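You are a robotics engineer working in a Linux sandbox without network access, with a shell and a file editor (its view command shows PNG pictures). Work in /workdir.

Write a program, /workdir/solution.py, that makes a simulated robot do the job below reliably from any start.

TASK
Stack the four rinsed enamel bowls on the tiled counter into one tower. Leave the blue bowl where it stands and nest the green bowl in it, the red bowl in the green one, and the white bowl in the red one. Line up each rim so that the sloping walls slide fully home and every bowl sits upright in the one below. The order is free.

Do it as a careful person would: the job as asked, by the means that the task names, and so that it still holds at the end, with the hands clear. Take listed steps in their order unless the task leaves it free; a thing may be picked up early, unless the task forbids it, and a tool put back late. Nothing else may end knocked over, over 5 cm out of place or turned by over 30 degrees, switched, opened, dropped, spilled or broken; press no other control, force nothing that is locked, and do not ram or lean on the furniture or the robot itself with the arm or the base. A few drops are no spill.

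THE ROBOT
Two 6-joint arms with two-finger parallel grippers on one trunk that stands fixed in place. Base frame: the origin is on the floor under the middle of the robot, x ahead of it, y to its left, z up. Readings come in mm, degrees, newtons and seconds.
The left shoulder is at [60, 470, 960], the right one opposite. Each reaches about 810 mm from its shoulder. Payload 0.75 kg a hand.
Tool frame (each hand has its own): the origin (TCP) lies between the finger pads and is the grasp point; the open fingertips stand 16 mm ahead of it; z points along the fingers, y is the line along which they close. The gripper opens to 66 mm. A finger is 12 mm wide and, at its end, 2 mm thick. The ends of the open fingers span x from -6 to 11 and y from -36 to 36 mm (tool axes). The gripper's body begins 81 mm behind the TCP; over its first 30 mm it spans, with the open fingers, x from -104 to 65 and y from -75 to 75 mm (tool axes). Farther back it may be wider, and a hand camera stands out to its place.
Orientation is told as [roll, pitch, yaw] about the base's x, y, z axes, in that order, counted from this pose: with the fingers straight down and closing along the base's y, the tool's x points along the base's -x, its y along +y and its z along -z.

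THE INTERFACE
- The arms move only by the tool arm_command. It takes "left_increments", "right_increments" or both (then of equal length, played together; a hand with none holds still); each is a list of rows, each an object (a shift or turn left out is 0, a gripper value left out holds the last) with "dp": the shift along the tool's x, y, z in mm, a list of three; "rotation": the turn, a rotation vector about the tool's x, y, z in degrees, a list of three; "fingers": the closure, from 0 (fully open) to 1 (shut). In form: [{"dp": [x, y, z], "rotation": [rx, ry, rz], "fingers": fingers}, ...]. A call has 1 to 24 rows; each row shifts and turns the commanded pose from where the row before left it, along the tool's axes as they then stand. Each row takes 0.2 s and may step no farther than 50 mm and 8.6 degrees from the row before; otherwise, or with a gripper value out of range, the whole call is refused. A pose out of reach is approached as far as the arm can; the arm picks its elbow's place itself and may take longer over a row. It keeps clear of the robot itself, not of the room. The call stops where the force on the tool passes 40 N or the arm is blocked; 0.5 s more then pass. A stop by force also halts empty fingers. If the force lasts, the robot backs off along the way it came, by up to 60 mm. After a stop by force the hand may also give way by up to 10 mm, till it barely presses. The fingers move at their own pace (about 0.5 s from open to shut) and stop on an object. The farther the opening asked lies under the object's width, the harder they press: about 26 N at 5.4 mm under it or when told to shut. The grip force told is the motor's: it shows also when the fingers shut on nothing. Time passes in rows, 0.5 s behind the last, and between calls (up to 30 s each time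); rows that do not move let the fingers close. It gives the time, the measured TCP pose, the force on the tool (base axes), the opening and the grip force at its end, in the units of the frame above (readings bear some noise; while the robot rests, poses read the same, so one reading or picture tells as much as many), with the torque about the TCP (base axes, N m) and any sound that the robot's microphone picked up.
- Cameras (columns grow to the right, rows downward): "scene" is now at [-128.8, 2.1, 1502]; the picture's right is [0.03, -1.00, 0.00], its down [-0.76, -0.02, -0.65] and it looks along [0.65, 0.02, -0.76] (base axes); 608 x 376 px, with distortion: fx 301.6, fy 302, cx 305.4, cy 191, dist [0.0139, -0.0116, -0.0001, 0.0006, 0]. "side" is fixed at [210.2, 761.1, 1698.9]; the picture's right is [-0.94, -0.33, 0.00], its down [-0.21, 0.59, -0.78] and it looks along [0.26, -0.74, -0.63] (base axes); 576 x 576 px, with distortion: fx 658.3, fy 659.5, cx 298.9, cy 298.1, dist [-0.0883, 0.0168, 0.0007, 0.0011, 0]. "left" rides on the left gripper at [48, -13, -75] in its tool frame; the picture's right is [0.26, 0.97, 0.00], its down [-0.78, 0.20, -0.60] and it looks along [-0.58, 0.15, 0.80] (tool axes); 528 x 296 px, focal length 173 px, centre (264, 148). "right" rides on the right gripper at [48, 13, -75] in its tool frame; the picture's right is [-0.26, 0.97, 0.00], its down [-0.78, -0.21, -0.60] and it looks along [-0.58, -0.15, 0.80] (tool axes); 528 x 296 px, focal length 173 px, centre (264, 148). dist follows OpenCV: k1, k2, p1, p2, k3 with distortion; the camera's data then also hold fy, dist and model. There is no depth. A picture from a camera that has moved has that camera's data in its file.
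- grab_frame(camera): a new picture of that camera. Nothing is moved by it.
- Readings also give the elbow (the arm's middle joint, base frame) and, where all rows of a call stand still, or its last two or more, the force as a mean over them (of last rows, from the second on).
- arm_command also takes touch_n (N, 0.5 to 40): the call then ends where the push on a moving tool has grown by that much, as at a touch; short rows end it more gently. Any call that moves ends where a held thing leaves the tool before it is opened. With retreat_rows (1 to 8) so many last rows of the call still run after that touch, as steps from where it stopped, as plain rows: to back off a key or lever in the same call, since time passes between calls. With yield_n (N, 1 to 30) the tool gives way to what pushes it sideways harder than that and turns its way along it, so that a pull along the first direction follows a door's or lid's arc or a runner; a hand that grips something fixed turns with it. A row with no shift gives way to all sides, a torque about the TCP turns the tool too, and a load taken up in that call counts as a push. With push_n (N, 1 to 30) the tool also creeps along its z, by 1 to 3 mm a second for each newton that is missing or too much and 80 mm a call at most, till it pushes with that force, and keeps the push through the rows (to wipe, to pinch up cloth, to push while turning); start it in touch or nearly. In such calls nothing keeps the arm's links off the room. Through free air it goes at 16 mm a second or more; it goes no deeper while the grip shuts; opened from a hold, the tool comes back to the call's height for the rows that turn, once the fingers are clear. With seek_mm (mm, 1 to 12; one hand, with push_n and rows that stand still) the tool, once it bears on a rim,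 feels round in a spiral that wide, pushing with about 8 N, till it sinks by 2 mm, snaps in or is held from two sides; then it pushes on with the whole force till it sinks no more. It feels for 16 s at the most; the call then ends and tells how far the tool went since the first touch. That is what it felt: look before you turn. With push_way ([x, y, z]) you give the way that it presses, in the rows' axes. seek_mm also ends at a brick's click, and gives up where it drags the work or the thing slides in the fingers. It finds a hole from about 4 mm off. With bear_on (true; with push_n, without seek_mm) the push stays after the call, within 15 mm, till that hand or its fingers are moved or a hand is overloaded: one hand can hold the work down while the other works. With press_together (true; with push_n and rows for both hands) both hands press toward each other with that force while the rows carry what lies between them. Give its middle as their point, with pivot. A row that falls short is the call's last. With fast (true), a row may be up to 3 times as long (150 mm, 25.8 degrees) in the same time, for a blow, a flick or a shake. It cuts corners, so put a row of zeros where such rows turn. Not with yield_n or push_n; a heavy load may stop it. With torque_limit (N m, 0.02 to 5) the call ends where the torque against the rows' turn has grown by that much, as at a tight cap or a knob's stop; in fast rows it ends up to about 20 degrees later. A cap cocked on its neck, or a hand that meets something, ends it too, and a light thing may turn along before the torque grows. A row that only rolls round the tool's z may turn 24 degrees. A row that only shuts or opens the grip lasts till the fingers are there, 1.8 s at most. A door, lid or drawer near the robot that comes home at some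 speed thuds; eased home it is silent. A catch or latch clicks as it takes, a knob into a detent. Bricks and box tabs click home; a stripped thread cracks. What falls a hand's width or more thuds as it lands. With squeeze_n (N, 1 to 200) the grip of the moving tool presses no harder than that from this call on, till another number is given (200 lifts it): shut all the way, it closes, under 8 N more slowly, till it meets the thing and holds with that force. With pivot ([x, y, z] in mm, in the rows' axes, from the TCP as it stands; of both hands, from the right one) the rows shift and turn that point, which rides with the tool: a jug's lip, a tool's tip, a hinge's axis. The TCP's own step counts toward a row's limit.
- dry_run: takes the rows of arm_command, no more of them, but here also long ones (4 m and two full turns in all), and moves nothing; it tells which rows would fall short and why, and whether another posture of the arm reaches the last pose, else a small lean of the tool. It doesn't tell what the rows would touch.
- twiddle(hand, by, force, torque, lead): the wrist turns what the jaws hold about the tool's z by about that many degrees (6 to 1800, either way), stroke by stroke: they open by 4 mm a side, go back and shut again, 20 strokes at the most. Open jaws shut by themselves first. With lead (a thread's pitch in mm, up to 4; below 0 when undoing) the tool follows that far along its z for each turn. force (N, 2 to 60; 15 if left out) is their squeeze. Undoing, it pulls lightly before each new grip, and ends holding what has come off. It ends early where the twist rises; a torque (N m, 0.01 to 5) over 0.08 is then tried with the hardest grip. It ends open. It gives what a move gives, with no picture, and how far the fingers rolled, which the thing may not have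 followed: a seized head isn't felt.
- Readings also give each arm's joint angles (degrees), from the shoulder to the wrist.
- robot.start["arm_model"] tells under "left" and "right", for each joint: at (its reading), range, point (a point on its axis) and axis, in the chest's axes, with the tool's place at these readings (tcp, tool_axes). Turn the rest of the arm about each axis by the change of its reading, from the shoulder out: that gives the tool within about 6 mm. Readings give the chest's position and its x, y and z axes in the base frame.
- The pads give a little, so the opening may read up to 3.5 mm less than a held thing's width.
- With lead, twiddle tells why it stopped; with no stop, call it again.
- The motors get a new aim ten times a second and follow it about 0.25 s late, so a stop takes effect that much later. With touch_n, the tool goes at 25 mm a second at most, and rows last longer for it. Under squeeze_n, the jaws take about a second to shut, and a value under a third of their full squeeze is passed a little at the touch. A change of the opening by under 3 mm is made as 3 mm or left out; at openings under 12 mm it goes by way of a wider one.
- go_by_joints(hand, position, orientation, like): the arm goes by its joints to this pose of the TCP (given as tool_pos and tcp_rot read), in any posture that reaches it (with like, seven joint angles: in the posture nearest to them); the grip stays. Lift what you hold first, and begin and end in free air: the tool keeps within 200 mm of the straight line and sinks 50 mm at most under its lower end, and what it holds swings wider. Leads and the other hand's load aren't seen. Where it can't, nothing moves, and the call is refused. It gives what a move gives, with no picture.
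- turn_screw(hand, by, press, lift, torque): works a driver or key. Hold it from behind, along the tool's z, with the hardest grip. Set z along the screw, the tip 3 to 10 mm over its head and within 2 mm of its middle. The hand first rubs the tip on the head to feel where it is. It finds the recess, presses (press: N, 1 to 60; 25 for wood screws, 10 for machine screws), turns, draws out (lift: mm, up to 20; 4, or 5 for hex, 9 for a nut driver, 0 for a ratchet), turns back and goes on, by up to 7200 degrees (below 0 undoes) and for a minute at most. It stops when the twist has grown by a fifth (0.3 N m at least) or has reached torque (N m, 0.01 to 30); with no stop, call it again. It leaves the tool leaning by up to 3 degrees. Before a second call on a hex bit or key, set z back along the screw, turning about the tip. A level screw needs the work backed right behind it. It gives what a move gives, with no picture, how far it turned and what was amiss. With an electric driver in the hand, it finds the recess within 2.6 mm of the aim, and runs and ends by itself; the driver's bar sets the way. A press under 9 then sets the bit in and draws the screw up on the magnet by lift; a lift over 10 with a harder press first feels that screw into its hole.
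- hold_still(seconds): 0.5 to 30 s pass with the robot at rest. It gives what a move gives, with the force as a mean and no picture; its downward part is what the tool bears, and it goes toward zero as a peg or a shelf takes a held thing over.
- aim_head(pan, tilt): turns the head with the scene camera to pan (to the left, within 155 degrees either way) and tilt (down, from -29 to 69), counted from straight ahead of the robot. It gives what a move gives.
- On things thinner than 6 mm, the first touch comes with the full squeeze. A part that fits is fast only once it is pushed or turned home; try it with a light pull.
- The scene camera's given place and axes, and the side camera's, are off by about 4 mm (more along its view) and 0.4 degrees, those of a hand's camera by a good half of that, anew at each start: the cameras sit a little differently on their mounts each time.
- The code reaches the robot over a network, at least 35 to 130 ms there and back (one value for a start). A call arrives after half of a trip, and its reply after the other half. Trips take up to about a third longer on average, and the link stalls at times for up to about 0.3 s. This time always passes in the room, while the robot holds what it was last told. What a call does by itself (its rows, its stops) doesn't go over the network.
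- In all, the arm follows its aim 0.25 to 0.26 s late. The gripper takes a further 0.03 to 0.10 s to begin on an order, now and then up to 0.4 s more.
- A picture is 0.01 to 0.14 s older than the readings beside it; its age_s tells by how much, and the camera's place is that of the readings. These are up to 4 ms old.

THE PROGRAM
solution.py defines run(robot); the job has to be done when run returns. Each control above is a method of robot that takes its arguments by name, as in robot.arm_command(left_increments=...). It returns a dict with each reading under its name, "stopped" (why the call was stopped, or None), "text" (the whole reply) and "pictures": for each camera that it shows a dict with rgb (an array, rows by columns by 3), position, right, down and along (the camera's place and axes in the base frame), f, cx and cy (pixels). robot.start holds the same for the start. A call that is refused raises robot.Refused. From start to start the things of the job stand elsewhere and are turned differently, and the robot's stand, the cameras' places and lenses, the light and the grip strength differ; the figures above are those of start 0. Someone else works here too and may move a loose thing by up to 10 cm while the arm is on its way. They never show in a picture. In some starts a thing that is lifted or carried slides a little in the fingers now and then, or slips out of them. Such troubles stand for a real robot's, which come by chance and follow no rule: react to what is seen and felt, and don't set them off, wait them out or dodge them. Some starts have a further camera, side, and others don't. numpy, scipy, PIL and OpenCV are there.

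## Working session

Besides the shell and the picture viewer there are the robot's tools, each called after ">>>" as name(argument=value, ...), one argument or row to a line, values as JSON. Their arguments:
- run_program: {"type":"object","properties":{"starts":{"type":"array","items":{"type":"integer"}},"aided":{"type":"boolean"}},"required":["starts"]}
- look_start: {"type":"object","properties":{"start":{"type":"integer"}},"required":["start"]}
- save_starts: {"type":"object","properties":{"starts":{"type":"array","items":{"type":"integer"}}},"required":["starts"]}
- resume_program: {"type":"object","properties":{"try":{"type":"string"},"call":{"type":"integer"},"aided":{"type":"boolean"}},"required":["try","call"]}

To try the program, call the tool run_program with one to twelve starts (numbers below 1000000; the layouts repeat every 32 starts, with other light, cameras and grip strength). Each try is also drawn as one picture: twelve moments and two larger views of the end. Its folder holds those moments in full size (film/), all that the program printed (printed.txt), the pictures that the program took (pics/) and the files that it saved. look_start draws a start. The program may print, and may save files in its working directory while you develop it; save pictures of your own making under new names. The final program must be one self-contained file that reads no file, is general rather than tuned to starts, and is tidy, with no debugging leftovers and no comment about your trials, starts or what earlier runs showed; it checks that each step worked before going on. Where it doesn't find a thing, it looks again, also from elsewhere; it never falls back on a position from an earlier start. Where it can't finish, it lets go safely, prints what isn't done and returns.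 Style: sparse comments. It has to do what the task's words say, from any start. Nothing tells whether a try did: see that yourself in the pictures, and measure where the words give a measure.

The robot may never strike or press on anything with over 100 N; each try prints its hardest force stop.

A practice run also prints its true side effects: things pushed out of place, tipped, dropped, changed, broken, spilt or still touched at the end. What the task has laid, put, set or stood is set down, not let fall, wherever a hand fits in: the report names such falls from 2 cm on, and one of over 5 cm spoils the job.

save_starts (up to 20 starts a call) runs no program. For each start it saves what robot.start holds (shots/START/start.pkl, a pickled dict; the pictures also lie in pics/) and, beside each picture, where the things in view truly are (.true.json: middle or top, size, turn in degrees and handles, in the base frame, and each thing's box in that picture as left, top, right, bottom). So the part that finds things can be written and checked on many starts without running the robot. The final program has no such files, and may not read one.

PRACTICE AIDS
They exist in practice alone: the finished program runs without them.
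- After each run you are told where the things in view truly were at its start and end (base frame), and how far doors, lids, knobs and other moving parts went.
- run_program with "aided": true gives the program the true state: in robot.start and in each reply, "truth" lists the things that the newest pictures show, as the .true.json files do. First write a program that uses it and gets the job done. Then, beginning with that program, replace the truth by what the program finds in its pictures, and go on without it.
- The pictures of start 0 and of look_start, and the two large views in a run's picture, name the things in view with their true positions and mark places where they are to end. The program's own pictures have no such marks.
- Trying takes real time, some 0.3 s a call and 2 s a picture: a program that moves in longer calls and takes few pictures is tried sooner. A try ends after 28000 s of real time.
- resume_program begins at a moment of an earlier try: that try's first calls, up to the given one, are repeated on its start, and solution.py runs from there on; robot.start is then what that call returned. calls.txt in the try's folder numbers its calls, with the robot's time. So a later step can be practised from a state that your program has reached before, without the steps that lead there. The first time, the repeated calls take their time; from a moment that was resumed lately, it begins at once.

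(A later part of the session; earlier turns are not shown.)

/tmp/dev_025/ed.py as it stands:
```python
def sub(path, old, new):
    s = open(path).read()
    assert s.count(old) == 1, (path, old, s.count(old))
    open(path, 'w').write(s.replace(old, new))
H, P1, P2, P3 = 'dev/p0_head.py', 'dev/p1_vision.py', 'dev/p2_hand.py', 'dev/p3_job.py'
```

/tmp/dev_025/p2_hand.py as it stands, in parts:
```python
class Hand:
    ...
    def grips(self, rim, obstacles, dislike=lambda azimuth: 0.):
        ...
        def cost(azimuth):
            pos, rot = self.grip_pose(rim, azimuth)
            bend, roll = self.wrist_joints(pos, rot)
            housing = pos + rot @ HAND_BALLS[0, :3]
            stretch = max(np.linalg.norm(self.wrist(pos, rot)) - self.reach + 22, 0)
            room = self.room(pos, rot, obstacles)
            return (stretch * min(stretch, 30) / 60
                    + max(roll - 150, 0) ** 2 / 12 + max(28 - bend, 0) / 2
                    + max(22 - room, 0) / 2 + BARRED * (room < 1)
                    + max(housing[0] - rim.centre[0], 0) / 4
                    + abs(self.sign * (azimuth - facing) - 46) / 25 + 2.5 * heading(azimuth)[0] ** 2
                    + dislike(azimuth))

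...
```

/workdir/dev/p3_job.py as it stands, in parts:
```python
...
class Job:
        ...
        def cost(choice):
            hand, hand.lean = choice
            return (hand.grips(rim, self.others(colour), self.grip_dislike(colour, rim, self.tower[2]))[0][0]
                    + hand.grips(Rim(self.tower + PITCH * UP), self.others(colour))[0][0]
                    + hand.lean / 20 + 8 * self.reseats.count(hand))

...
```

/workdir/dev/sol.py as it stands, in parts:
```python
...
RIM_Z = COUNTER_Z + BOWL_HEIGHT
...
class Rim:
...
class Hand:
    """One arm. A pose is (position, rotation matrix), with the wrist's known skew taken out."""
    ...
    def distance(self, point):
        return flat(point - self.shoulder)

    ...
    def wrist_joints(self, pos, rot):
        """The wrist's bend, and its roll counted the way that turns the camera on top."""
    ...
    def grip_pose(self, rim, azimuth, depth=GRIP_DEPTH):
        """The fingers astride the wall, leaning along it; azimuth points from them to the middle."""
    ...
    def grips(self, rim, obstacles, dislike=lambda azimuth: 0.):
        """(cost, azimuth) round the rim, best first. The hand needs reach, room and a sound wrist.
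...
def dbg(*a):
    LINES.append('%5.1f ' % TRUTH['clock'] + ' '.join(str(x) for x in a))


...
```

```bash
cd /workdir && cat dev/p3_job.py
```

```text
def off_flat(facet, leeway):
    """A cost for azimuths that miss the flats, if one of these is known."""
    return lambda azimuth: 0. if facet is None else (wrap(azimuth - facet, FACET) / leeway) ** 2


class Job:
    def __init__(self, robot):
        self.robot = robot
        self.hands = [Hand(robot, side) for side in ('right', 'left')]
        self.level = 1          # bowls in the tower, all of them home
        self.spots = {}         # rim centres of the loose bowls, by the head camera
        self.tower = None       # the same for the tower's top
        self.front = None       # the counter's front edge
        self.scene = None       # the head's last view with the hands out of the way
        self.facets = {}        # for a bowl, an azimuth that meets a flat
        self.datum = None       # the hand that measured the tower's top, and its own terms then
        self.refuge = None      # where and how the held bowl can be set down
        self.reseats = []       # the hands that have had a go at the bowl caught in the tower

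    def head_view(self):
        return View(self.robot.grab_frame(camera='scene')['pictures']['scene'])

    def outlooks(self):
        for pan in (-5, -28, 22, -5):
            self.robot.aim_head(pan=pan, tilt=42)
            self.scene = self.head_view()
            yield self.scene
        for hand in self.hands:
            for y in (-400, -100):
                hand.lean = 48.
                hand.move(hand.grip_pose(Rim([480, y * hand.sign, 1160]), 75 * hand.sign))
                view = hand.view()
                hand.park()
                yield view

    def survey(self):
        """Finds the tower and the loose bowls; tells whether the next one lies in the tower."""
        top, colour = ORDER[self.level - 1:self.level + 1]
        found = {}
        for view in self.outlooks():
            self.front = self.front or view.counter_front(0.)
            x, span = (self.front + 170, (190, 570)) if self.front else (540, (240, 570))
            for name in set(ORDER[self.level - 1:]) - set(found):
                raised = PITCH * (self.level - 1) * (name == top)
                spot, score = view.find(name, np.array([x, -90, RIM_Z + raised]), span,
                                        PITCH if raised else BOWL_HEIGHT)
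                dbg('survey', name, spot, '%.2f' % score)  # dbg
                if score > 0.66:
                    found[name] = spot
            if top in found and colour in found:
                self.tower = found.pop(top)
                self.spots.update(found)
                return False
            if top not in found and self.datum:
                spot, score = view.find(colour, self.tower + PITCH * UP, 130, PITCH)
                dbg('survey nested', colour, spot, '%.2f' % score)  # dbg
                if score > 0.45:
                    self.tower = spot - PITCH * UP
                    return True
        raise Trouble(f'the {top if colour in found else colour} bowl is not found')

    def others(self, colour):
        return [spot for name, spot in self.spots.items() if name != colour]

    def obstacles(self, colour):
        return [self.tower, *self.others(colour)]

    def free_spots(self, colour):
        """Places on the counter for that bowl, each with a cost for being near the edge or another."""
        bowls = np.array([self.tower, *self.spots.values()])
        front = min(self.front or np.inf, bowls[:, 0].min() - 45)
        xs, ys = np.meshgrid(front + np.arange(46, LANE, 16.), np.arange(-480, 331, 10.))
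        places = np.c_[xs.ravel(), ys.ravel(), np.full(xs.size, RIM_Z)]
        room = np.min([flat(places - top) for top in self.obstacles(colour)], 0)
        return places, np.maximum(178 - room, 0) / 3 + BARRED * (room < 164) + 3 * (places[:, 0] < front + 60)

    def lean_for(self, hand, spot, goal):
        """Leaning adds reach, but beyond 50 degrees the fingers hardly fit on a flat."""
        distance = max(hand.distance(spot), hand.distance(goal) + 5 * self.level)
        return np.interp(distance, (620, 700, 745, 760), (35, 48, 50, 56))

    def effort(self, hand, colour, spot, goal):
        """How awkward it is for that hand to bring the bowl from spot to goal. To be sure of a flat,
        it needs a choice of grips."""
        if max(hand.distance(spot), hand.distance(goal)) > FAR + 65:
            return BARRED
        hand.lean = self.lean_for(hand, spot, goal)
        return hand.grips(Rim(spot), self.obstacles(colour))[10][0] + max(hand.distance(goal) - FAR, 0) / 3

    def plan(self, colour):
        """The hand that takes the bowl, and the place where it hands it on, if that is easier."""
        spot = self.spots[colour]
        plans = [(self.effort(hand, colour, spot, self.tower), hand, None) for hand in self.hands]
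        if min(plan[0] for plan in plans) > 6:
            for place, cost in zip(*self.free_spots(colour)):
                if cost < BARRED and max(hand.distance(place) for hand in self.hands) < FAR + 25:
                    plans += [(cost + self.effort(giver, colour, spot, place)
                               + self.effort(taker, colour, place, self.tower), giver, place)
                              for giver, taker in (self.hands, self.hands[::-1])]
        dbg('plans', ['%.1f' % plan[0] for plan in plans[:2]], len(plans), '%.1f' % min([plan[0] for plan in plans[2:]], default=-1))  # dbg
        cost, hand, place = min(plans, key=lambda plan: plan[0])
        if cost >= BARRED:
            raise Trouble(f'no hand can bring the {colour} bowl to the tower')
        hand.lean = self.lean_for(hand, spot, self.tower if place is None else place)
        return hand, place

    def inspect(self, hand, colour, rim, known):
        """Measures the tower's top rim from above, in the hand's own terms."""
        azimuth = hand.best_azimuth(Rim(self.tower + PITCH * UP), self.others(colour))
        pos, rot = hand.grip_pose(Rim(rim.centre), azimuth)
        hand.move((pos + 115 * UP, rot), (pos + 75 * UP, rot), gap=66)
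        return hand.look(colour, rim, 110, known)

    def gauge(self, colour):
        """The rim of the bowl that lies in the tower, measured just as the one under it was."""
        hand, hand.lean, hand.skew, offset = self.datum
        for _ in range(3):
            seen = self.inspect(hand, colour, Rim(self.tower + offset + PITCH * UP), False)
            shift = (seen.centre - 35 * seen.normal - offset - self.tower) * [1, 1, 0]
            self.tower = self.tower + shift
            if flat(shift) < 25:
                return Rim(seen.centre - offset, seen.normal)
        raise Trouble('the tower was moved')

    def grip_dislike(self, colour, rim, floor):
        """A cost for grips off the flats, or where too little wall stands above floor."""
        return lambda azimuth: (off_flat(self.facets.get(colour), 2.)(azimuth)
                                + max(floor + 20 - rim.ring(azimuth + 180)[2], 0))

    def pinch(self, hand, colour, rim, floor=COUNTER_Z):
        """Grips the wall on a flat; in the tower, no deeper than floor, the next rim's height."""
        def target():
            wall = rim.ring(azimuth + 180)[2] - floor
            return hand.grip_pose(rim, azimuth, np.clip(wall - 6, 8, GRIP_DEPTH - 2 * ramp(hand.lean, 50, 56)))

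        level, start = floor == COUNTER_Z, rim.centre
        obstacles = self.obstacles(colour) if level else self.others(colour)
        hand.fingers(40)
        for _ in range(6 if level else 2):
            seen = [top + (rim.centre - start) for top in obstacles]
            cost, azimuth = hand.grips(rim, seen, self.grip_dislike(colour, rim, floor))[0]
            if cost >= BARRED:
                raise Trouble(f'no room to grip the {colour} bowl')
            pos, rot = target()
            back = 15 * unit(hand.shoulder - pos)
            hand.move((pos + back + 100 * UP, rot), (pos + 60 * UP, rot))
            rim = hand.look(colour, rim, 120, level)
            if flat(rim.centre - start) > 40:
                raise Trouble(f'the {colour} bowl was moved')
            pos, rot = target()
            pos, hand.astride = pos - hand.lag() * [0, 0, 1], True
            hand.move((pos + 30 * UP, rot), (pos + 6 * UP, rot), step=15)
            before, rim = rim, hand.look(colour, rim, 110, level)
            if flat(rim.centre - before.centre) < 15 and hand.settle(*target()):
                dbg('grip', colour, 'az %.0f' % azimuth, 'miss', hand.pose()[0] - target()[0], dbg_joints(hand))  # dbg
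                hand.fingers(0)
                dbg('pinch gap', hand.gap())  # dbg
                if 1.5 < hand.gap() < 4.2:
                    hand.take(rim)
                    self.facets[colour] = azimuth
                    self.refuge = np.r_[rim.centre[:2], rim.centre[2] if level else floor + PITCH], azimuth
                    return
                self.facets[colour] = azimuth + 0.38 * FACET * hand.sign
                hand.fingers(40)
            else: dbg('no settle', hand.pose()[0] - target()[0], dbg_joints(hand))  # dbg
            hand.withdraw()
        raise Trouble(f'no firm grip on the {colour} bowl')

    def tower_moved(self):
        change = self.head_view().change(self.scene, ORDER[:self.level], self.tower)
        dbg('tower check %.2f' % change)  # dbg
        return change > 0.12

    def low_way(self, hand, colour, goal, azimuth):
        """Steps toward goal, as (rim centre, azimuth), as far as a bowl held low has room."""
        start, first = self.refuge
        obstacles = self.obstacles(colour)
        count = int(flat(goal - start) / 22) + 1
        way = []
        for part in np.arange(1, count + 1) / count:
            place, turned = start + part * (goal - start) * [1, 1, 0], first + part * (azimuth - first)
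            place[0] = min(place[0], (self.front or np.inf) + LANE)
            if (min(flat(place - top) for top in obstacles) < 2 * RIM_R + 20
                    or hand.room(*hand.carry_pose(place + 20 * UP, turned), obstacles) < 15):
                break
            way.append((place, turned))
        return way

    def rise(self, hand):
        """Lifts the held bowl till it clears the tower; gives the height to ask for from there on."""
        start, height = hand.held().centre, self.tower[2] + BOWL_HEIGHT + 42
        if start[2] < height - 15:
            hand.move(hand.carry_pose(np.r_[start[:2], height], self.refuge[1]), step=35)
            height += np.clip(height - 10 - hand.held().centre[2], 0, 25)
        return height

    def cross(self, hand, goal, azimuth, height):
        hand.move(hand.carry_pose(np.r_[goal[:2], height], azimuth), step=35)
        self.refuge = goal, azimuth

    def carry(self, hand, colour, goal, azimuth):
        """Brings the bowl over goal, low for as long as it can be, so that a slip is a short fall."""
        def check_grip():
            hand.check_load(colour)
            if not hand.firm:
                raise Trouble(f'the {colour} bowl slid in the fingers')

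        def move_low(way):
            hand.move(*(hand.carry_pose(place + 45 * UP, turned) for place, turned in way), step=24)
            self.refuge = way[-1]
            check_grip()

        move_low([self.refuge])
        if self.tower_moved():
            raise Trouble('the tower was moved')
        way = self.low_way(hand, colour, goal, azimuth)
        if way:
            move_low(way)
        if flat(goal - self.refuge[0]) > 5:
            height = self.rise(hand)
            check_grip()
            dbg_slip(self, hand)  # dbg
            self.cross(hand, goal, azimuth, height)
            hand.check_load(colour)
        if self.tower_moved():
            self.find_refuge(hand, colour)
            raise Trouble('the tower was moved')

    def find_refuge(self, hand, colour):
        """Draws the held bowl aside to see where the tower is now, and picks a place clear of it."""
        def over(place):
            self.cross(hand, place, self.counter_azimuth(hand, colour, place), self.rise(hand))

        over(np.r_[self.spots[colour][0], self.tower[1] - 300 * hand.sign, RIM_Z])
        spot, score = self.head_view().find(ORDER[self.level - 1], self.tower, 130, PITCH)
        if score > 0.4:
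            self.tower = spot
        places, costs = self.free_spots(colour)
        costs += flat(places - self.spots[colour]) / 15 + np.maximum(hand.distance(places) - 660, 0) / 5
        over(places[costs.argmin()])

    def lower(self, hand, centre, azimuth, twists=(), slant=None):
        """Lowers the bowl to centre and presses lightly, twisting it to and fro. The press tips it
        toward the fingers, so it comes down slanted the other way."""
        slant = UP + 0.05 * heading(azimuth) if slant is None else slant
        stages = [[(45, 0)], [(18, 0)], [(2, 0), (-11, 0)] + [(-11, twist) for twist in twists]]
        shift = np.zeros(3)
        for stage in stages:
            hand.move(*(hand.carry_pose(centre + shift + rise * UP, azimuth + twist, slant if rise < 40 else UP)
                        for rise, twist in stage), step=10, degrees=3.5)
            dbg('  stage', stage[0][0], 'lag', hand.lag(), 'off', hand.held().centre - centre, hand.state[hand.side + '_force'], dbg_joints(hand))  # dbg
            if stage is stages[0] and hand.lag()[2] > 20:
                self.find_refuge(hand, ORDER[self.level])
                raise Trouble('the bowl met something on its way down')
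            shift += np.clip(centre - hand.held().centre, -6, 6) * [1, 1, 0]

    def set_down(self, hand, colour):
        self.lower(hand, *self.refuge)
        self.facets[colour] = self.refuge[1]
        hand.put_down(self.refuge[0][2])

    def nest(self, hand, colour, home):
        """Lowers the held bowl into the tower. Between tries it is righted if it sits askew, or
        turned if its flats don't line up."""
        home = home - 3 * unit(hand.pose()[1][:, 2] * [1, 1, 0])    # the press pushes the hand ahead
        slant, rightings, shifts, limit = None, 0, list(SHIFTS), 0.85 * PITCH
        while True:
            self.lower(hand, home, self.refuge[1], (6, -6, 3, 0), slant)
            rim = hand.check_load(colour)
            tilt, rise = angle(rim.normal, UP), rim.centre[2] - home[2]
            dbg('SEAT', colour, 'az %.0f' % self.refuge[1], rim.centre - home, 'tilt %.1f' % tilt, np.degrees(rim.normal[:2]), 'give', np.degrees((hand.give() @ UP)[:2]), 'lag', hand.lag(), hand.state[hand.side + '_force'], dbg_tower())  # dbg
            if DBG_LEDGE and self.level not in self.facets: self.facets[self.level] = 0; break  # dbg
            if hand.firm and tilt > (7 if rise > limit else 3) and rightings < 2:
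                slant, rightings = hand.give().T @ UP, rightings + 1
            elif hand.firm and rise > limit and shifts:
                limit = max(limit, rise - 7)    # the arm's flex adds to every height read
                self.facets[ORDER[self.level - 1]] = self.refuge[1] + shifts.pop(0)
                self.lift_and_turn(hand, colour, home)
            else:
                break
        self.facets[colour] = self.refuge[1]
        hand.let_go()

    def counter_azimuth(self, hand, colour, place):
        return hand.best_azimuth(Rim(place), self.obstacles(colour))

    def seat_azimuth(self, hand, colour, home, leeway):
        facet = self.facets.get(ORDER[self.level - 1])
        return hand.best_azimuth(Rim(home), self.others(colour), off_flat(facet, leeway))

    def lift_and_turn(self, hand, colour, home):
        before, after = self.refuge[1], self.seat_azimuth(hand, colour, home, 2.)
        hand.move(hand.carry_pose(home + 62 * UP, before), hand.carry_pose(home + 62 * UP, after), step=14)
        self.refuge = home, after
        hand.check_load(colour)

    def fetch(self, hand, colour):
        """Takes a bowl from the counter into the tower."""
        top = self.inspect(hand, ORDER[self.level - 1], Rim(self.tower), True).centre
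        if flat(top - self.tower) > 40:
            raise Trouble('the tower was moved')
        home, skew = top + PITCH * UP, hand.skew
        self.datum = hand, hand.lean, skew, top - self.tower
        self.pinch(hand, colour, Rim(self.spots[colour]))
        self.carry(hand, colour, home, self.seat_azimuth(hand, colour, home, 4.))
        hand.skew = skew
        self.nest(hand, colour, home)

    def hand_on(self, hand, colour, place):
        self.pinch(hand, colour, Rim(self.spots[colour]))
        offset = self.refuge[0] - self.spots[colour]    # from the head's terms to the hand's
        azimuth = self.counter_azimuth(hand, colour, place)
        drift = 6 * heading(azimuth - 90 * hand.sign)   # the press pushes the hand ahead
        self.carry(hand, colour, place + np.r_[np.clip(offset[:2], -12, 12), offset[2]] - drift, azimuth)
        self.set_down(hand, colour)

    def reseat(self, colour, rim):
        """Takes up a bowl that is caught in the tower, and lowers it anew."""
        def cost(choice):
            hand, hand.lean = choice
            return (hand.grips(rim, self.others(colour), self.grip_dislike(colour, rim, self.tower[2]))[0][0]
                    + hand.grips(Rim(self.tower + PITCH * UP), self.others(colour))[0][0]
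                    + hand.lean / 20 + 8 * self.reseats.count(hand))

        self.clear_hands()
        hand, hand.lean = min(((hand, lean) for hand in self.hands for lean in (25, 35, 43, 50)), key=cost)
        dbg('reseat costs', [[round(cost((h, l))) for l in (25, 35, 43, 50)] for h in self.hands]); hand, hand.lean = min(((hand, lean) for hand in self.hands for lean in (25, 35, 43, 50)), key=cost)  # dbg
        self.reseats.append(hand)
        dbg('RESEAT', hand.side, hand.lean)  # dbg
        seen = self.inspect(hand, colour, rim, True)
        floor = seen.centre[2] - (rim.centre[2] - self.tower[2])
        self.pinch(hand, colour, seen, floor)
        if angle(rim.normal, UP) < 8 and rim.centre[2] - self.tower[2] > 1.5 * PITCH:
            self.facets[ORDER[self.level - 1]] = self.facets[colour] + FACET / 2
        self.lift_and_turn(hand, colour, self.refuge[0])
        self.nest(hand, colour, self.refuge[0])

    def advance(self):
        """One go at the next bowl: sees it home, seats it anew, hands it on, or fetches it."""
        colour = ORDER[self.level]
        if self.survey():
            rim = self.gauge(colour)
            rise, tilt = rim.centre[2] - self.tower[2] - PITCH, angle(rim.normal, UP)
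            dbg('GAUGE', colour, len(LOG) - 1, 'rise %.1f tilt %.1f' % (rise, tilt), np.degrees(rim.normal[:2]), dbg_tower())  # dbg
            if rise < -9:
                raise Trouble(f'the {colour} bowl is not in the tower')
            if rise < 8 and max(rise, 0) + tilt < 9 + 2 * min(len(self.reseats), 3):
                self.tower, self.level = self.tower + PITCH * UP, self.level + 1
                self.datum, self.reseats = None, []
                del self.spots[colour]
            else:
                self.reseat(colour, rim)
            return
        hand, relay = self.plan(colour)
        dbg('PLAN', colour, hand.side, 'lean %.0f' % hand.lean, 'dist %.0f' % hand.distance(self.tower if relay is None else relay), 'relay', relay, 'front', self.front)  # dbg
        if relay is None:
            self.fetch(hand, colour)
        else:
            self.hand_on(hand, colour, relay)

    def clear_hands(self, anywhere=False):
        """Sets down what is still held, at its refuge or just where it is, and parks both hands."""
        for hand in self.hands:
            holding = hand.load is not None and hand.gap() > 1.5
            if holding and anywhere:
                hand.put_down(RIM_Z)
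            elif holding:
                if flat(hand.held().centre - self.refuge[0]) > 25:
                    self.cross(hand, *self.refuge, self.rise(hand))
                self.set_down(hand, ORDER[self.level])
            elif hand.astride:
                hand.let_go()
            hand.park()

    def attempt(self, step, **options):
        try:
            step(**options)
        except (Trouble, self.robot.Refused) as trouble:
            dbg('TROUBLE', trouble)  # dbg
            print(f'Setback: {trouble}.')
            return False
        return True


def run(robot):
    job = Job(robot)
    goes = dict.fromkeys(range(1, len(ORDER)), 14)
    while True:
        clear = any(job.attempt(job.clear_hands, anywhere=count > 2) for count in range(6))
        if not clear or not goes.get(job.level):
            break
        goes[job.level] -= 1
        job.attempt(job.advance)
    loose = ORDER[job.level:]
    print(f'Not nested: {", ".join(loose)}.' if loose else 'All four bowls are nested.')
    if not clear:
        print('The hands could not be drawn clear.')
```

```bash
cd /workdir && cat dev/p1_vision.py dev/p9_debug.py dev/build.sh dev/ed.py
```

```text
def fit(misses, x, noise):
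    """A robust fit of three shifts and two slopes."""
    return least_squares(misses, x, loss='cauchy', f_scale=noise, x_scale=[1, 1, 1, .01, .01], max_nfev=10).x


class View:
    """One picture, with how well each pixel matches each colour."""

    def __init__(self, picture, fingers=()):
        self.cam = picture
        self.eye = np.array(picture['position'], float)
        self.axes = np.array([picture[k] for k in ('right', 'down', 'along')], float)
        self.rgb = cv2.GaussianBlur(np.asarray(picture['rgb'], np.float32), (0, 0), 0.7)
        log = np.log(self.rgb + 8)
        r, b = log[..., 0] - log[..., 1], log[..., 2] - log[..., 1]
        light = self.rgb[..., 1]
        tiles = (r > -0.05) & (r < 0.35) & (b < -0.35) & (light > 60)
        level = 150.
        if tiles.mean() > 0.03:     # the yellow tiles tell the colour cast
            r = r - (np.median(r[tiles]) - 0.13)
            b = b - np.clip(np.median(b[tiles]) + 0.6, -0.12, 0.12)
            level = np.median(light[tiles])
        plain = ramp(r, -0.15, -0.05) * ramp(r, 0.42, 0.3)
        self.maps = {
            'red': ramp(r, 0.45, 0.8) * ramp(b, 0.25, 0.1),
            'green': ramp(r, -0.03, -0.22) * ramp(b, 0.2, 0.05),
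            'blue': ramp(b - r, 0.1, 0.45) * ramp(b, 0., 0.15),
            'white': plain * ramp(b, -0.48, -0.28) * ramp(light / level, 0.4, 0.6),
            'tile': plain * ramp(b, -0.25, -0.4) * ramp(light / level, 0.2, 0.35)}
        hidden = self.shadow(fingers, 9)
        tinted = self.maps['red'] + self.maps['green'] + self.maps['blue'] > 0.4
        hidden[tinted | (light > 0.62 * level)] = 0
        hidden = cv2.morphologyEx(hidden, cv2.MORPH_OPEN, np.ones((5, 5), np.uint8))
        hidden = cv2.morphologyEx(hidden, cv2.MORPH_CLOSE, np.ones((9, 9), np.uint8))
        self.clear = 1 - hidden.astype(np.float32)

    def shadow(self, solids, grow):
        mask = np.zeros(self.rgb.shape[:2], np.uint8)
        for points in solids:
            cv2.fillConvexPoly(mask, cv2.convexHull(self.project(points).astype(np.int32)), 1)
        return cv2.dilate(mask, np.ones((grow, grow), np.uint8))

    def project(self, points):
        c = self.cam
        d = (points - self.eye) @ self.axes.T
        x, y = (d[..., i] / np.maximum(d[..., 2], 5.) for i in (0, 1))
        if c.get('dist') is not None:
            k1, k2, p1, p2, k3 = c['dist']
            q = np.minimum(x * x + y * y, 2.5)
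            s = 1 + q * (k1 + q * (k2 + q * k3))
            x, y = (x * s + 2 * p1 * x * y + p2 * (q + 2 * x * x),
                    y * s + 2 * p2 * x * y + p1 * (q + 2 * y * y))
        return np.stack([c['cx'] + c['f'] * x, c['cy'] + c.get('fy', c['f']) * y], -1)

    @staticmethod
    def sample(image, pixels):
        return cv2.remap(image, pixels.astype(np.float32), None, cv2.INTER_LINEAR)

    def shares(self, colour, centres, depth=BOWL_HEIGHT):
        """For each rim centre: the colour's share inside and outside a bowl's outline, and how
        much of that is in sight."""
        spokes = heading(np.arange(0, 360, 12.))
        toward = self.eye - centres
        ahead, above = (toward @ spokes.T)[..., None], toward[:, 2, None, None]

        def outline(depth, margin):
            profile = PROFILE[PROFILE[:, 1] <= depth]
            radii, depths = profile.T
            widest = profile[(radii + (ahead - radii) * depths / (above + depths)).argmax(-1)]
            return centres[:, None] + (widest[..., :1] + margin) * spokes - widest[..., 1:] * UP

        inside = np.hstack([outline(min(depth, 30), -8), centres[:, None] + 42 * spokes[::2]])
        shares, seen = [], 1.
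        for points in (inside, outline(depth, 9)):
            pixels = self.project(points)
            weight = self.sample(self.clear, pixels)
            hits = (self.sample(self.maps[colour], pixels) * weight).sum(1)
            shares.append(hits / (weight.sum(1) + 1e-6))
            seen = np.minimum(seen, weight.mean(1))
        return *shares, seen

    def fills(self, colour, rim):
        return self.shares(colour, rim.centre[None])[0][0] > 0.3

    def find(self, colour, near, span, depth=BOWL_HEIGHT):
        """The best matching rim centre within span of near and at its height, and its score."""
        span = np.broadcast_to(span, 2)
        for half, step in ((span, max(6., span.max() / 50)), ((12, 12), 2.)):
            grid = np.meshgrid(*(np.arange(-h, h + 1, step) for h in half), [0.])
            centres = near + np.stack(grid, -1).reshape(-1, 3)
            inside, outside, seen = self.shares(colour, centres, depth)
            scores = (inside - outside) * ramp(seen, 0.08, 0.3)
            near = centres[scores > scores.max() - 0.01]
            near = near[flat(near - centres[scores.argmax()]) < 25].mean(0)
        return near, scores.max()

    def outline(self, rim, angles):
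        """Pixels of the rim, or of the wall just under it where that shows from outside."""
        lip, wall = rim.ring(angles), rim.ring(angles, *PROFILE[1])
        outward = (lip - rim.centre) / RIM_R - np.tan(np.radians(WALL + 2)) * rim.normal
        shows = ((self.eye - lip) * outward).sum(1) > 0
        return self.project(np.where(shows[:, None], wall, lip))

    def rim_edges(self, colour, rim, span):
        """Edges across the part of the rim that outlines the bowl: angle, pixel, outward
        direction, and whether the colour ends there or just meets a like one."""
        angles = np.arange(0, 360, 3.)
        points = rim.ring(angles)
        outward = (points - rim.centre) / RIM_R - np.tan(np.radians(WALL + 6)) * rim.normal
        wanted = ((self.eye - points) * outward).sum(1) < 0
        at = self.outline(rim, angles)
        along = self.project(rim.ring(angles + 1)) - self.project(points)
        out = np.c_[along[:, 1], -along[:, 0]] / (flat(along)[:, None] + 1e-9)
        out *= np.sign(((at - at.mean(0)) * out).sum())
        steps = np.arange(-span - 4, span + 4.1, 0.5)
        pixels = at[:, None] + steps[:, None] * out[:, None]
        tint = self.sample(self.maps[colour], pixels)
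        rgb = self.sample(self.rgb, pixels)
        tone = np.sqrt(rgb)
        kernel = np.r_[np.full(6, 1 / 6), 0, np.full(6, -1 / 6)][None]
        drop = cv2.filter2D(tint, -1, kernel)
        alike = cv2.erode(tint, np.ones((1, 13), np.uint8)) > 0.8
        contrast = np.abs(cv2.filter2D(tone, -1, kernel)).sum(2)
        edge = np.maximum(drop, 0.4 * alike * contrast / (contrast + 0.8))
        edge *= cv2.erode(self.sample(self.clear, pixels), np.ones((1, 13), np.uint8)) > 0.99
        edge[:, :8] = edge[:, -8:] = 0
        best = (edge * (1 - 0.25 * (steps / span) ** 2)).argmax(1)
        rows = np.arange(len(best))
        window = np.clip(best[:, None] + np.arange(-4, 5), 0, len(steps) - 1)
        sure = ~alike[rows, best]
        slope = np.where(sure[:, None], np.maximum(-np.gradient(rgb @ HUE[colour], axis=1), 0),
                         np.abs(np.gradient(tone, axis=1)).sum(2))
        weight = slope[rows[:, None], window] ** 2 + 1e-9
        shift = (weight * steps[window]).sum(1) / weight.sum(1)
        good = wanted & (edge[rows, best] > 0.22)
        return angles[good], (at + shift[:, None] * out)[good], out[good], sure[good]

    def misses(self, rim, angles, pixels, out):
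        return ((self.outline(rim, angles) - pixels) * out).sum(1)

    def refine(self, colour, start, spans, tie):
        """Fits a rim's place and tilt to the edges near start; gives it and its support."""
        frame = swing(UP, start.normal)

        def rim_at(x):
            return Rim(start.centre + x[:3], unit(frame @ [x[3], x[4], 1.]))

        def misses(x):
            return self.misses(rim_at(x), angles, edges, out)

        x = np.zeros(5)
        for span in spans:
            angles, edges, out, sure = self.rim_edges(colour, rim_at(x), span)
            if sure.sum() < 15:
                return None, 0.
            weight = np.where(sure, 1., 0.6)
            x = fit(lambda x: np.r_[weight * misses(x), x[:3] / 25, x[3:] / 0.1,
                                    np.tile(tie(rim_at(x)) if tie else [], 40)], x, max(span / 6, 0.8))
        miss = misses(x)
        agreed = angles[np.abs(miss) < 1.5]
        if len(agreed) < 20 or np.diff(np.r_[agreed, agreed[0] + 360]).max() > (260 if tie else 200):
            return None, 0.
        rim = rim_at(x)
        rim.dbg = (angles, edges, miss)  # dbg
        return rim, (weight * np.exp(-miss ** 2)).sum()

    def measure(self, colour, guess, span, tie=None):
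        """The rim of that colour within span of the guess, or None; tie(rim) is held near zero."""
        def best(starts):
            return max((self.refine(colour, start, (24, 14, 8, 4, 3), tie) for start in starts),
                       key=lambda found: found[1])

        finds = [self.find(colour, guess.centre + rise * UP, span) for rise in (0., -12., 12.)]
        starts = [guess] + [Rim(centre, guess.normal) for centre, score in finds if score > 0.3]
        rim, support = best(starts)
        if support < 40:
            tilted = best(Rim(starts[-1].centre, turn(18 * heading(way)) @ guess.normal)
                          for way in (0, 90, 180, 270))
            if tilted[1] > support + 8:
                rim, support = tilted
        rim, support = max((rim, support), *(self.refine(colour, start, (10, 6, 3), tie)
                                             for start in (guess, rim) if start),
                           key=lambda found: found[1])
        if rim: rim.support = support  # dbg
        return rim if support > 22 and self.fills(colour, rim) else None

    def change(self, before, colours, centre):
        """How much a patch of these colours has spread or given way to tiles since before."""
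        around = self.shadow([Rim(centre).ring(np.arange(0, 360, 30.), 190)], 1)
        old, new = (around * (sum(view.maps[name] for name in colours) > 0.6) for view in (before, self))
        spread, bared = new > cv2.dilate(old, None), cv2.erode(old, None) * (self.maps['tile'] > 0.6)
        return (spread.sum() + bared.sum()) / max(old.sum(), 1)

    def counter_front(self, y):
        """The x of the counter's front, by where the lower edge of its tiles shows."""
        ys, xs = np.meshgrid(y + np.arange(-150, 151, 10.), np.arange(200, 700, 2.))
        points = np.stack([xs, ys, np.full_like(xs, COUNTER_Z - APRON)], -1)
        tiled = self.sample(self.maps['tile'], self.project(points)).mean(1) > 0.5
        solid = np.convolve(tiled, np.ones(10), 'valid') == 10
        return xs[solid.argmax(), 0] if solid.any() else None



import pickle, traceback
np.set_printoptions(precision=1, suppress=True, linewidth=250)
DBG_LEDGE = False; DBG_SLIPS = 0; SLIP = {'n': {}, 'arm': None, 'reset': False}
LOG = []; LINES = []; TRUTH = {'t': [], 'clock': 0}


def dbg(*a):
    LINES.append('%5.1f ' % TRUTH['clock'] + ' '.join(str(x) for x in a))


def dbg_axis(t):
    g = np.array(t['centre']); y = np.radians(t['yaw']); g[:2] -= 2.2 * np.array([np.cos(y), np.sin(y)]); return g + [0, 0, 30]


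def dbg_near(p):
    T = [t for t in TRUTH['t'] if 'bowl' in t['name'] and 'centre' in t]
    return min(T, key=lambda t: np.linalg.norm((dbg_axis(t) - p - [0, 0, 6]) * [1, 1, 2])) if T else None


def dbg_tower():
    T = [t for t in TRUTH['t'] if 'bowl' in t['name']]
    C = sorted([t for t in T if 'centre' in t], key=lambda t: t['centre'][2])
    if not C: return ''
    return 'TRUE ' + ' '.join('(%.0f,%.0f,%.0f t%d y%d)' % (*dbg_axis(t), t['tilt'], t['yaw'] % 40) for t in C if flat(dbg_axis(t) - dbg_axis(C[-1])) < 100)


def dbg_joints(hand):
    return 'd %.0f J %s' % (np.linalg.norm(hand.wrist(*hand.pose())), np.array(hand.state[hand.side + '_joint angles'][4:]))


def dbg_look(hand, colour, guess, rim, span):
    LOG[-1].update(span=span, colour=colour, guess=(guess.centre, guess.normal), skew=hand.skew, rim=rim and (rim.centre, rim.normal))
    if rim is None: return dbg('  look', len(LOG) - 1, colour, 'NONE')
    t = dbg_near(rim.centre); pos, rot = hand.pose()
    tip = pos + rot @ FINGERTIP - rim.centre
    dbg('  look', len(LOG) - 1, colour, 'vs guess', rim.centre - guess.centre, 'n', np.degrees(rim.normal[:2]), 'sup %.0f' % rim.support, 'tipdepth %.1f' % -(tip @ rim.normal), 'gap', hand.gap(),
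        *(('| vs true', rim.centre - dbg_axis(t), 'tilt', t['tilt'], 'yaw', t['yaw'] % 40) if t else ()))


def dbg_slip(job, hand):
    n = SLIP['n'].get(job.level, 0)
    if n < DBG_SLIPS:
        SLIP['n'][job.level] = n + 1; SLIP['arm'] = (n * 2 + job.level + int(job.tower[0])) % 4
        dbg('SLIPTEST', ORDER[job.level], 'row', SLIP['arm'], 'from', hand.held().centre, 'az %.0f' % job.refuge[1], 'tower', job.tower, 'front', job.front)


class Proxy:
    def __init__(s, r): s.r = r; s.start = r.start; s.Refused = r.Refused; s.last = r.start
    def __getattr__(s, name):
        def call(**k):
            if name == 'arm_command':
                key = [a for a in k if 'increments' in a][0]
                if SLIP['arm'] is not None:
                    n, rows = SLIP['arm'], k[key]; SLIP['arm'] = None; SLIP['reset'] = True
                    if n and s.r.arm_command(**{key: rows[:n]})['stopped']: dbg('early stop')
                    k = {key: [dict(r, fingers=1) for r in rows[n:] + [{}] * 3], 'squeeze_n': 1.5}
                elif SLIP['reset']:
                    SLIP['reset'] = False; k['squeeze_n'] = 200
            out = getattr(s.r, name)(**k)
            if name == 'grab_frame':
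                TRUTH['t'] = out.get('truth') or []
                LOG.append(dict(cam=k['camera'], pic=out['pictures'][k['camera']], truth=TRUTH['t'], state={a: b for a, b in s.last.items() if a not in ('pictures', 'truth', 'text')}))
            else:
                s.last = out; TRUTH['clock'] = out.get('clock', TRUTH['clock'])
            return out
        return call


real_run = run


def run(robot):
    try:
        real_run(Proxy(robot))
    except Exception:
        dbg(traceback.format_exc()); print(traceback.format_exc())
    finally:
        open('notes.txt', 'w').write('\n'.join(LINES) + '\n')
        pickle.dump(LOG, open('log.pkl', 'wb'))
#!/bin/bash
cd /workdir
if [ "$1" = final ]; then cat dev/p0_head.py dev/p1_vision.py dev/p2_hand.py dev/p3_job.py | grep -v '# dbg$' > solution.py
else cat dev/p0_head.py dev/p1_vision.py dev/p2_hand.py dev/p3_job.py dev/p9_debug.py > solution.py; fi
cat dev/p0_head.py dev/p1_vision.py dev/p2_hand.py dev/p3_job.py dev/p9_debug.py > dev/sol.py
python -m py_compile solution.py
def sub(path, old, new):
    s = open(path).read()
    assert s.count(old) == 1, (path, old, s.count(old))
    open(path, 'w').write(s.replace(old, new))
H, P1, P2, P3 = 'dev/p0_head.py', 'dev/p1_vision.py', 'dev/p2_hand.py', 'dev/p3_job.py'
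```

```bash
cd /workdir && cat dev/t_res.py && cat dev/sm.sh && cat > dev/t_roll.py <<'EOF'
import sys, pickle, numpy as np
sys.path.insert(0, 'dev')
from sol import *
class R:
    start = {'right_tool_pos':[296,-195,1168],'right_tcp_rot':[0,0,0],'left_tool_pos':[300,470,1165],'left_tcp_rot':[0,0,0]}
h = Hand(R, 'right')
for lean in (25,35,43,50):
    h.lean = lean
    for x,y in ((400,-400),(450,-200),(500,-50),(550,0),(620,-100),(420,100)):
        rim = Rim([x,y,RIM_Z])
        g = h.grips(rim, [])
        print(lean, (x,y), 'd %.0f' % h.distance(rim.centre), [(round(c), round(a), [round(v) for v in h.wrist_joints(*h.grip_pose(rim,a))]) for c,a in (g[0], g[10], g[20], g[30])])
EOF
python dev/t_roll.py
```

```text
import numpy as np,sys,pickle
sys.path.insert(0,'dev'); import sol
from sol import *
class R: start={s+k:v for s in('left','right') for k,v in(('_tcp_rot',[0,0,0]),('_tool_pos',[0,0,0]))}
job=Job(R)
for tower,n in (((505,12),(-8,23)),((505,12),(-8,-23)),((505,12),(23,0)),((505,12),(-23,0)),((560,7),(-5,25)),((560,7),(-5,-25)),((600,-30),(-5,25)),((600,-30),(-5,-25)),((630,30),(-5,-25)),((630,30),(-5,25))):
    job.tower=np.array([*tower,981.]); nn=np.radians(n); nn=np.r_[nn,np.sqrt(1-nn@nn)]
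    rim=Rim(job.tower+[0,0,28]+8*nn*[1,1,0],nn); print(tower,n)
    for h in job.hands:
        out=[]
        for l in (15,25,35,43,50):
            h.lean=l; c,az=h.grips(rim,[],job.grip_dislike('green',rim,981.))[0]; p=h.grip_pose(rim,az)
            out.append('%d: %.0f+%.0f az%d d%d b%d r%d'%(l,c,h.grips(Rim(job.tower+15*UP),[])[0][0],az,np.linalg.norm(h.wrist(*p)),*h.wrist_joints(*p)))
        print('    ',h.side[0],' | '.join(out))
#!/bin/bash
for r in runs/$1_*; do echo "== $r  pinches: $(grep -E 'pinch gap|no settle|resqueeze' $r/notes.txt | awk '{printf "%s ", ($2=="no")?"NS":($2=="resqueeze")?$3">":$4}')"; grep -E "SEAT|HEAD|GAUGE|TROUBLE|STOP|Error|SLIPTEST${2:+|$2}" $r/notes.txt | sed -E 's/ +/ /g; s/\[ /[/g; s/front.*//; s/lag \[[^]]*\] \[[^]]*\]//' | cut -c1-200; done
25 (400, -400) d 347 [(1, 58, [44, 134]), (2, 46, [49, 109]), (3, 26, [61, 75]), (4, 8, [71, 52])]
25 (450, -200) d 474 [(0, 81, [44, 131]), (1, 71, [47, 113]), (2, 53, [56, 85]), (4, 33, [69, 62])]
25 (500, -50) d 608 [(0, 90, [54, 132]), (0, 80, [56, 117]), (2, 62, [65, 93]), (3, 44, [78, 73])]
25 (550, 0) d 679 [(14, 82, [67, 123]), (16, 72, [71, 110]), (20, 62, [77, 99]), (30, 48, [92, 87])]
25 (620, -100) d 671 [(8, 73, [65, 125]), (10, 61, [69, 110]), (17, 51, [75, 98]), (27, 37, [88, 85])]
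25 (420, 100) d 674 [(10, 96, [66, 123]), (12, 106, [65, 136]), (18, 116, [66, 150]), (27, 122, [68, 158])]
35 (400, -400) d 347 [(1, 58, [38, 113]), (1, 50, [45, 96]), (3, 32, [61, 68]), (4, 12, [75, 47])]
35 (450, -200) d 474 [(0, 81, [36, 113]), (1, 73, [41, 98]), (2, 57, [55, 76]), (3, 37, [72, 57])]
35 (500, -50) d 608 [(0, 90, [43, 119]), (0, 80, [50, 103]), (1, 66, [61, 86]), (3, 48, [78, 71])]
35 (550, 0) d 679 [(0, 90, [53, 124]), (2, 102, [49, 143]), (8, 68, [68, 96]), (24, 54, [84, 86])]
35 (620, -100) d 671 [(0, 79, [51, 123]), (1, 71, [56, 112]), (4, 57, [67, 95]), (21, 43, [82, 84])]
35 (420, 100) d 674 [(0, 104, [52, 123]), (1, 114, [49, 140]), (5, 82, [67, 96]), (21, 68, [82, 85])]
43 (400, -400) d 347 [(1, 58, [37, 92]), (2, 46, [51, 72]), (3, 30, [67, 54]), (4, 12, [81, 40])]
43 (450, -200) d 474 [(0, 81, [33, 92]), (1, 67, [48, 74]), (2, 49, [66, 59]), (4, 33, [80, 49])]
43 (500, -50) d 608 [(0, 90, [38, 103]), (0, 80, [47, 90]), (1, 66, [62, 77]), (3, 50, [79, 67])]
43 (550, 0) d 679 [(0, 90, [45, 112]), (0, 80, [54, 99]), (2, 70, [64, 90]), (21, 56, [81, 82])]
43 (620, -100) d 671 [(0, 79, [44, 111]), (1, 93, [36, 137]), (1, 59, [63, 89]), (18, 45, [80, 80])]
43 (420, 100) d 674 [(0, 104, [44, 111]), (1, 90, [57, 94]), (2, 124, [35, 150]), (18, 70, [80, 81])]
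50 (400, -400) d 347 [(1, 58, [40, 73]), (2, 46, [56, 59]), (3, 28, [73, 45]), (4, 70, [21, 97])]
50 (450, -200) d 474 [(0, 81, [34, 72]), (1, 87, [26, 79]), (2, 89, [24, 81]), (4, 31, [87, 45])]
50 (500, -50) d 608 [(0, 90, [36, 87]), (1, 98, [27, 98]), (2, 60, [71, 67]), (4, 104, [22, 111])]
50 (550, 0) d 679 [(0, 90, [41, 98]), (0, 80, [52, 88]), (2, 68, [66, 81]), (20, 118, [24, 164])]
50 (620, -100) d 671 [(0, 79, [40, 97]), (1, 71, [49, 89]), (2, 55, [68, 79]), (18, 45, [81, 76])]
50 (420, 100) d 674 [(0, 104, [40, 97]), (1, 90, [56, 85]), (2, 120, [26, 127]), (18, 70, [82, 77])]
```

```bash
cd /workdir && python - <<'EOF'
import sys; sys.path.insert(0,'dev')
from ed import *
sub(P2, "+ max(roll - 150, 0) ** 2 / 12 +", "+ max(roll - 150, 20 - roll, 0) ** 2 / 12 +")
sub(P3, """        hand, hand.lean = min(((hand, lean) for hand in self.hands for lean in (25, 35, 43, 50)), key=cost)
        dbg('reseat costs', [[round(cost((h, l))) for l in (25, 35, 43, 50)] for h in self.hands]); hand, hand.lean = min(((hand, lean) for hand in self.hands for lean in (25, 35, 43, 50)), key=cost)  # dbg
""", """        dbg('reseat costs', [[round(cost((h, l))) for l in (35, 43, 50)] for h in self.hands])  # dbg
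        hand, hand.lean = min(((hand, lean) for hand in self.hands for lean in (35, 43, 50)), key=cost)
""")
EOF
dev/build.sh && sed -i 's/for l in (15,25,35,43,50)/for l in (35,43,50)/' dev/t_res.py && python dev/t_res.py; diff /tmp/dev_025/p3_job.py dev/p3_job.py; diff /tmp/dev_025/p2_hand.py dev/p2_hand.py
```

```text
(505, 12) (-8, 23)
     r 35: 19+0 az93 d585 b78 r131 | 43: 3+0 az95 d562 b67 r124 | 50: 0+0 az93 d543 b62 r113
     l 35: 21+0 az-29 d551 b72 r43 | 43: 22+0 az-35 d550 b74 r43 | 50: 23+0 az-85 d437 b28 r29
(505, 12) (-8, -23)
     r 35: 23+0 az37 d551 b67 r47 | 43: 24+0 az43 d548 b69 r46 | 50: 23+0 az87 d453 b28 r32
     l 35: 6+0 az-90 d567 b74 r125 | 43: 0+0 az-92 d544 b65 r118 | 50: 0+0 az-92 d525 b60 r109
(505, 12) (23, 0)
     r 35: 28+0 az97 d602 b89 r138 | 43: 16+0 az103 d579 b70 r143 | 50: 2+0 az105 d558 b58 r141
     l 35: 21+0 az-95 d588 b82 r139 | 43: 5+0 az-101 d565 b67 r143 | 50: 0+0 az-93 d549 b62 r127
(505, 12) (-23, 0)
     r 35: 0+0 az93 d485 b36 r87 | 43: 0+0 az93 d472 b38 r68 | 50: 0+0 az93 d463 b42 r54
     l 35: 0+0 az-92 d468 b35 r83 | 43: 0+0 az-92 d454 b38 r64 | 50: 0+0 az-92 d445 b43 r50
(560, 7) (-5, 25)
     r 35: 39+7 az87 d626 b91 r139 | 43: 28+0 az91 d603 b80 r137 | 50: 17+0 az95 d581 b65 r131
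     l 35: 23+2 az-44 d549 b58 r61 | 43: 24+0 az-46 d553 b61 r56 | 50: 24+0 az-50 d550 b62 r52
(560, 7) (-5, -25)
     r 35: 24+7 az47 d552 b56 r63 | 43: 24+0 az51 d551 b57 r58 | 50: 25+0 az55 d547 b58 r53
     l 35: 34+2 az-87 d616 b91 r139 | 43: 23+0 az-91 d592 b75 r133 | 50: 10+0 az-97 d571 b62 r131
(600, -30) (-5, 25)
     r 35: 38+11 az85 d624 b89 r140 | 43: 27+1 az87 d601 b77 r135 | 50: 16+0 az91 d580 b63 r129
     l 35: 26+32 az-82 d547 b28 r110 | 43: 26+22 az-78 d542 b29 r81 | 50: 26+11 az-80 d536 b29 r64
(600, -30) (-5, -25)
     r 35: 24+11 az46 d553 b54 r69 | 43: 24+1 az50 d549 b54 r63 | 50: 24+0 az52 d549 b56 r57
     l 35: 59+32 az-89 d666 b89 r140 | 43: 48+22 az-91 d643 b82 r140 | 50: 38+11 az-95 d622 b75 r142
(630, 30) (-5, -25)
     r 35: 33+42 az89 d569 b29 r129 | 43: 28+32 az83 d559 b27 r96 | 50: 27+24 az83 d553 b27 r74
     l 35: 48+24 az-83 d643 b87 r140 | 43: 37+13 az-85 d620 b80 r140 | 50: 26+2 az-91 d600 b67 r138
(630, 30) (-5, 25)
     r 35: 69+42 az87 d685 b88 r140 | 43: 57+32 az89 d662 b81 r140 | 50: 47+24 az93 d641 b74 r142
     l 35: 25+24 az-61 d549 b41 r87 | 43: 25+13 az-59 d551 b45 r72 | 50: 25+2 az-61 d548 b46 r63
20c20
<         self.reseats = 0
---
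>         self.reseats = []       # the hands that have had a go at the bowl caught in the tower
195d194
<             dbg_slip(self, hand)  # dbg
224a224
>             dbg_slip(self, hand)  # dbg
324c324,325
<                     + hand.grips(Rim(self.tower + PITCH * UP), self.others(colour))[0][0] + hand.lean / 20)
---
>                     + hand.grips(Rim(self.tower + PITCH * UP), self.others(colour))[0][0]
>                     + hand.lean / 20 + 8 * self.reseats.count(hand))
327c328
<         self.reseats += 1
---
>         dbg('reseat costs', [[round(cost((h, l))) for l in (35, 43, 50)] for h in self.hands])  # dbg
328a330
>         self.reseats.append(hand)
347c349
<             if rise < 8 and max(rise, 0) + tilt < 9 + 2 * min(self.reseats, 3):
---
>             if rise < 8 and max(rise, 0) + tilt < 9 + 2 * min(len(self.reseats), 3):
349c351
<                 self.datum, self.reseats = None, 0
---
>                 self.datum, self.reseats = None, []
175c175
<                     + max(roll - 150, 0) ** 2 / 12 + max(28 - bend, 0) / 2
---
>                     + max(roll - 150, 20 - roll, 0) ** 2 / 12 + max(28 - bend, 0) / 2
```

```bash
cd /workdir && sed -i 's/DBG_SLIPS = 0/DBG_SLIPS = 2/' dev/p9_debug.py && dev/build.sh && grep -n "DBG_SLIPS =" solution.py
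```

```text
943:DBG_LEDGE = False; DBG_SLIPS = 2; SLIP = {'n': {}, 'arm': None, 'reset': False}
```

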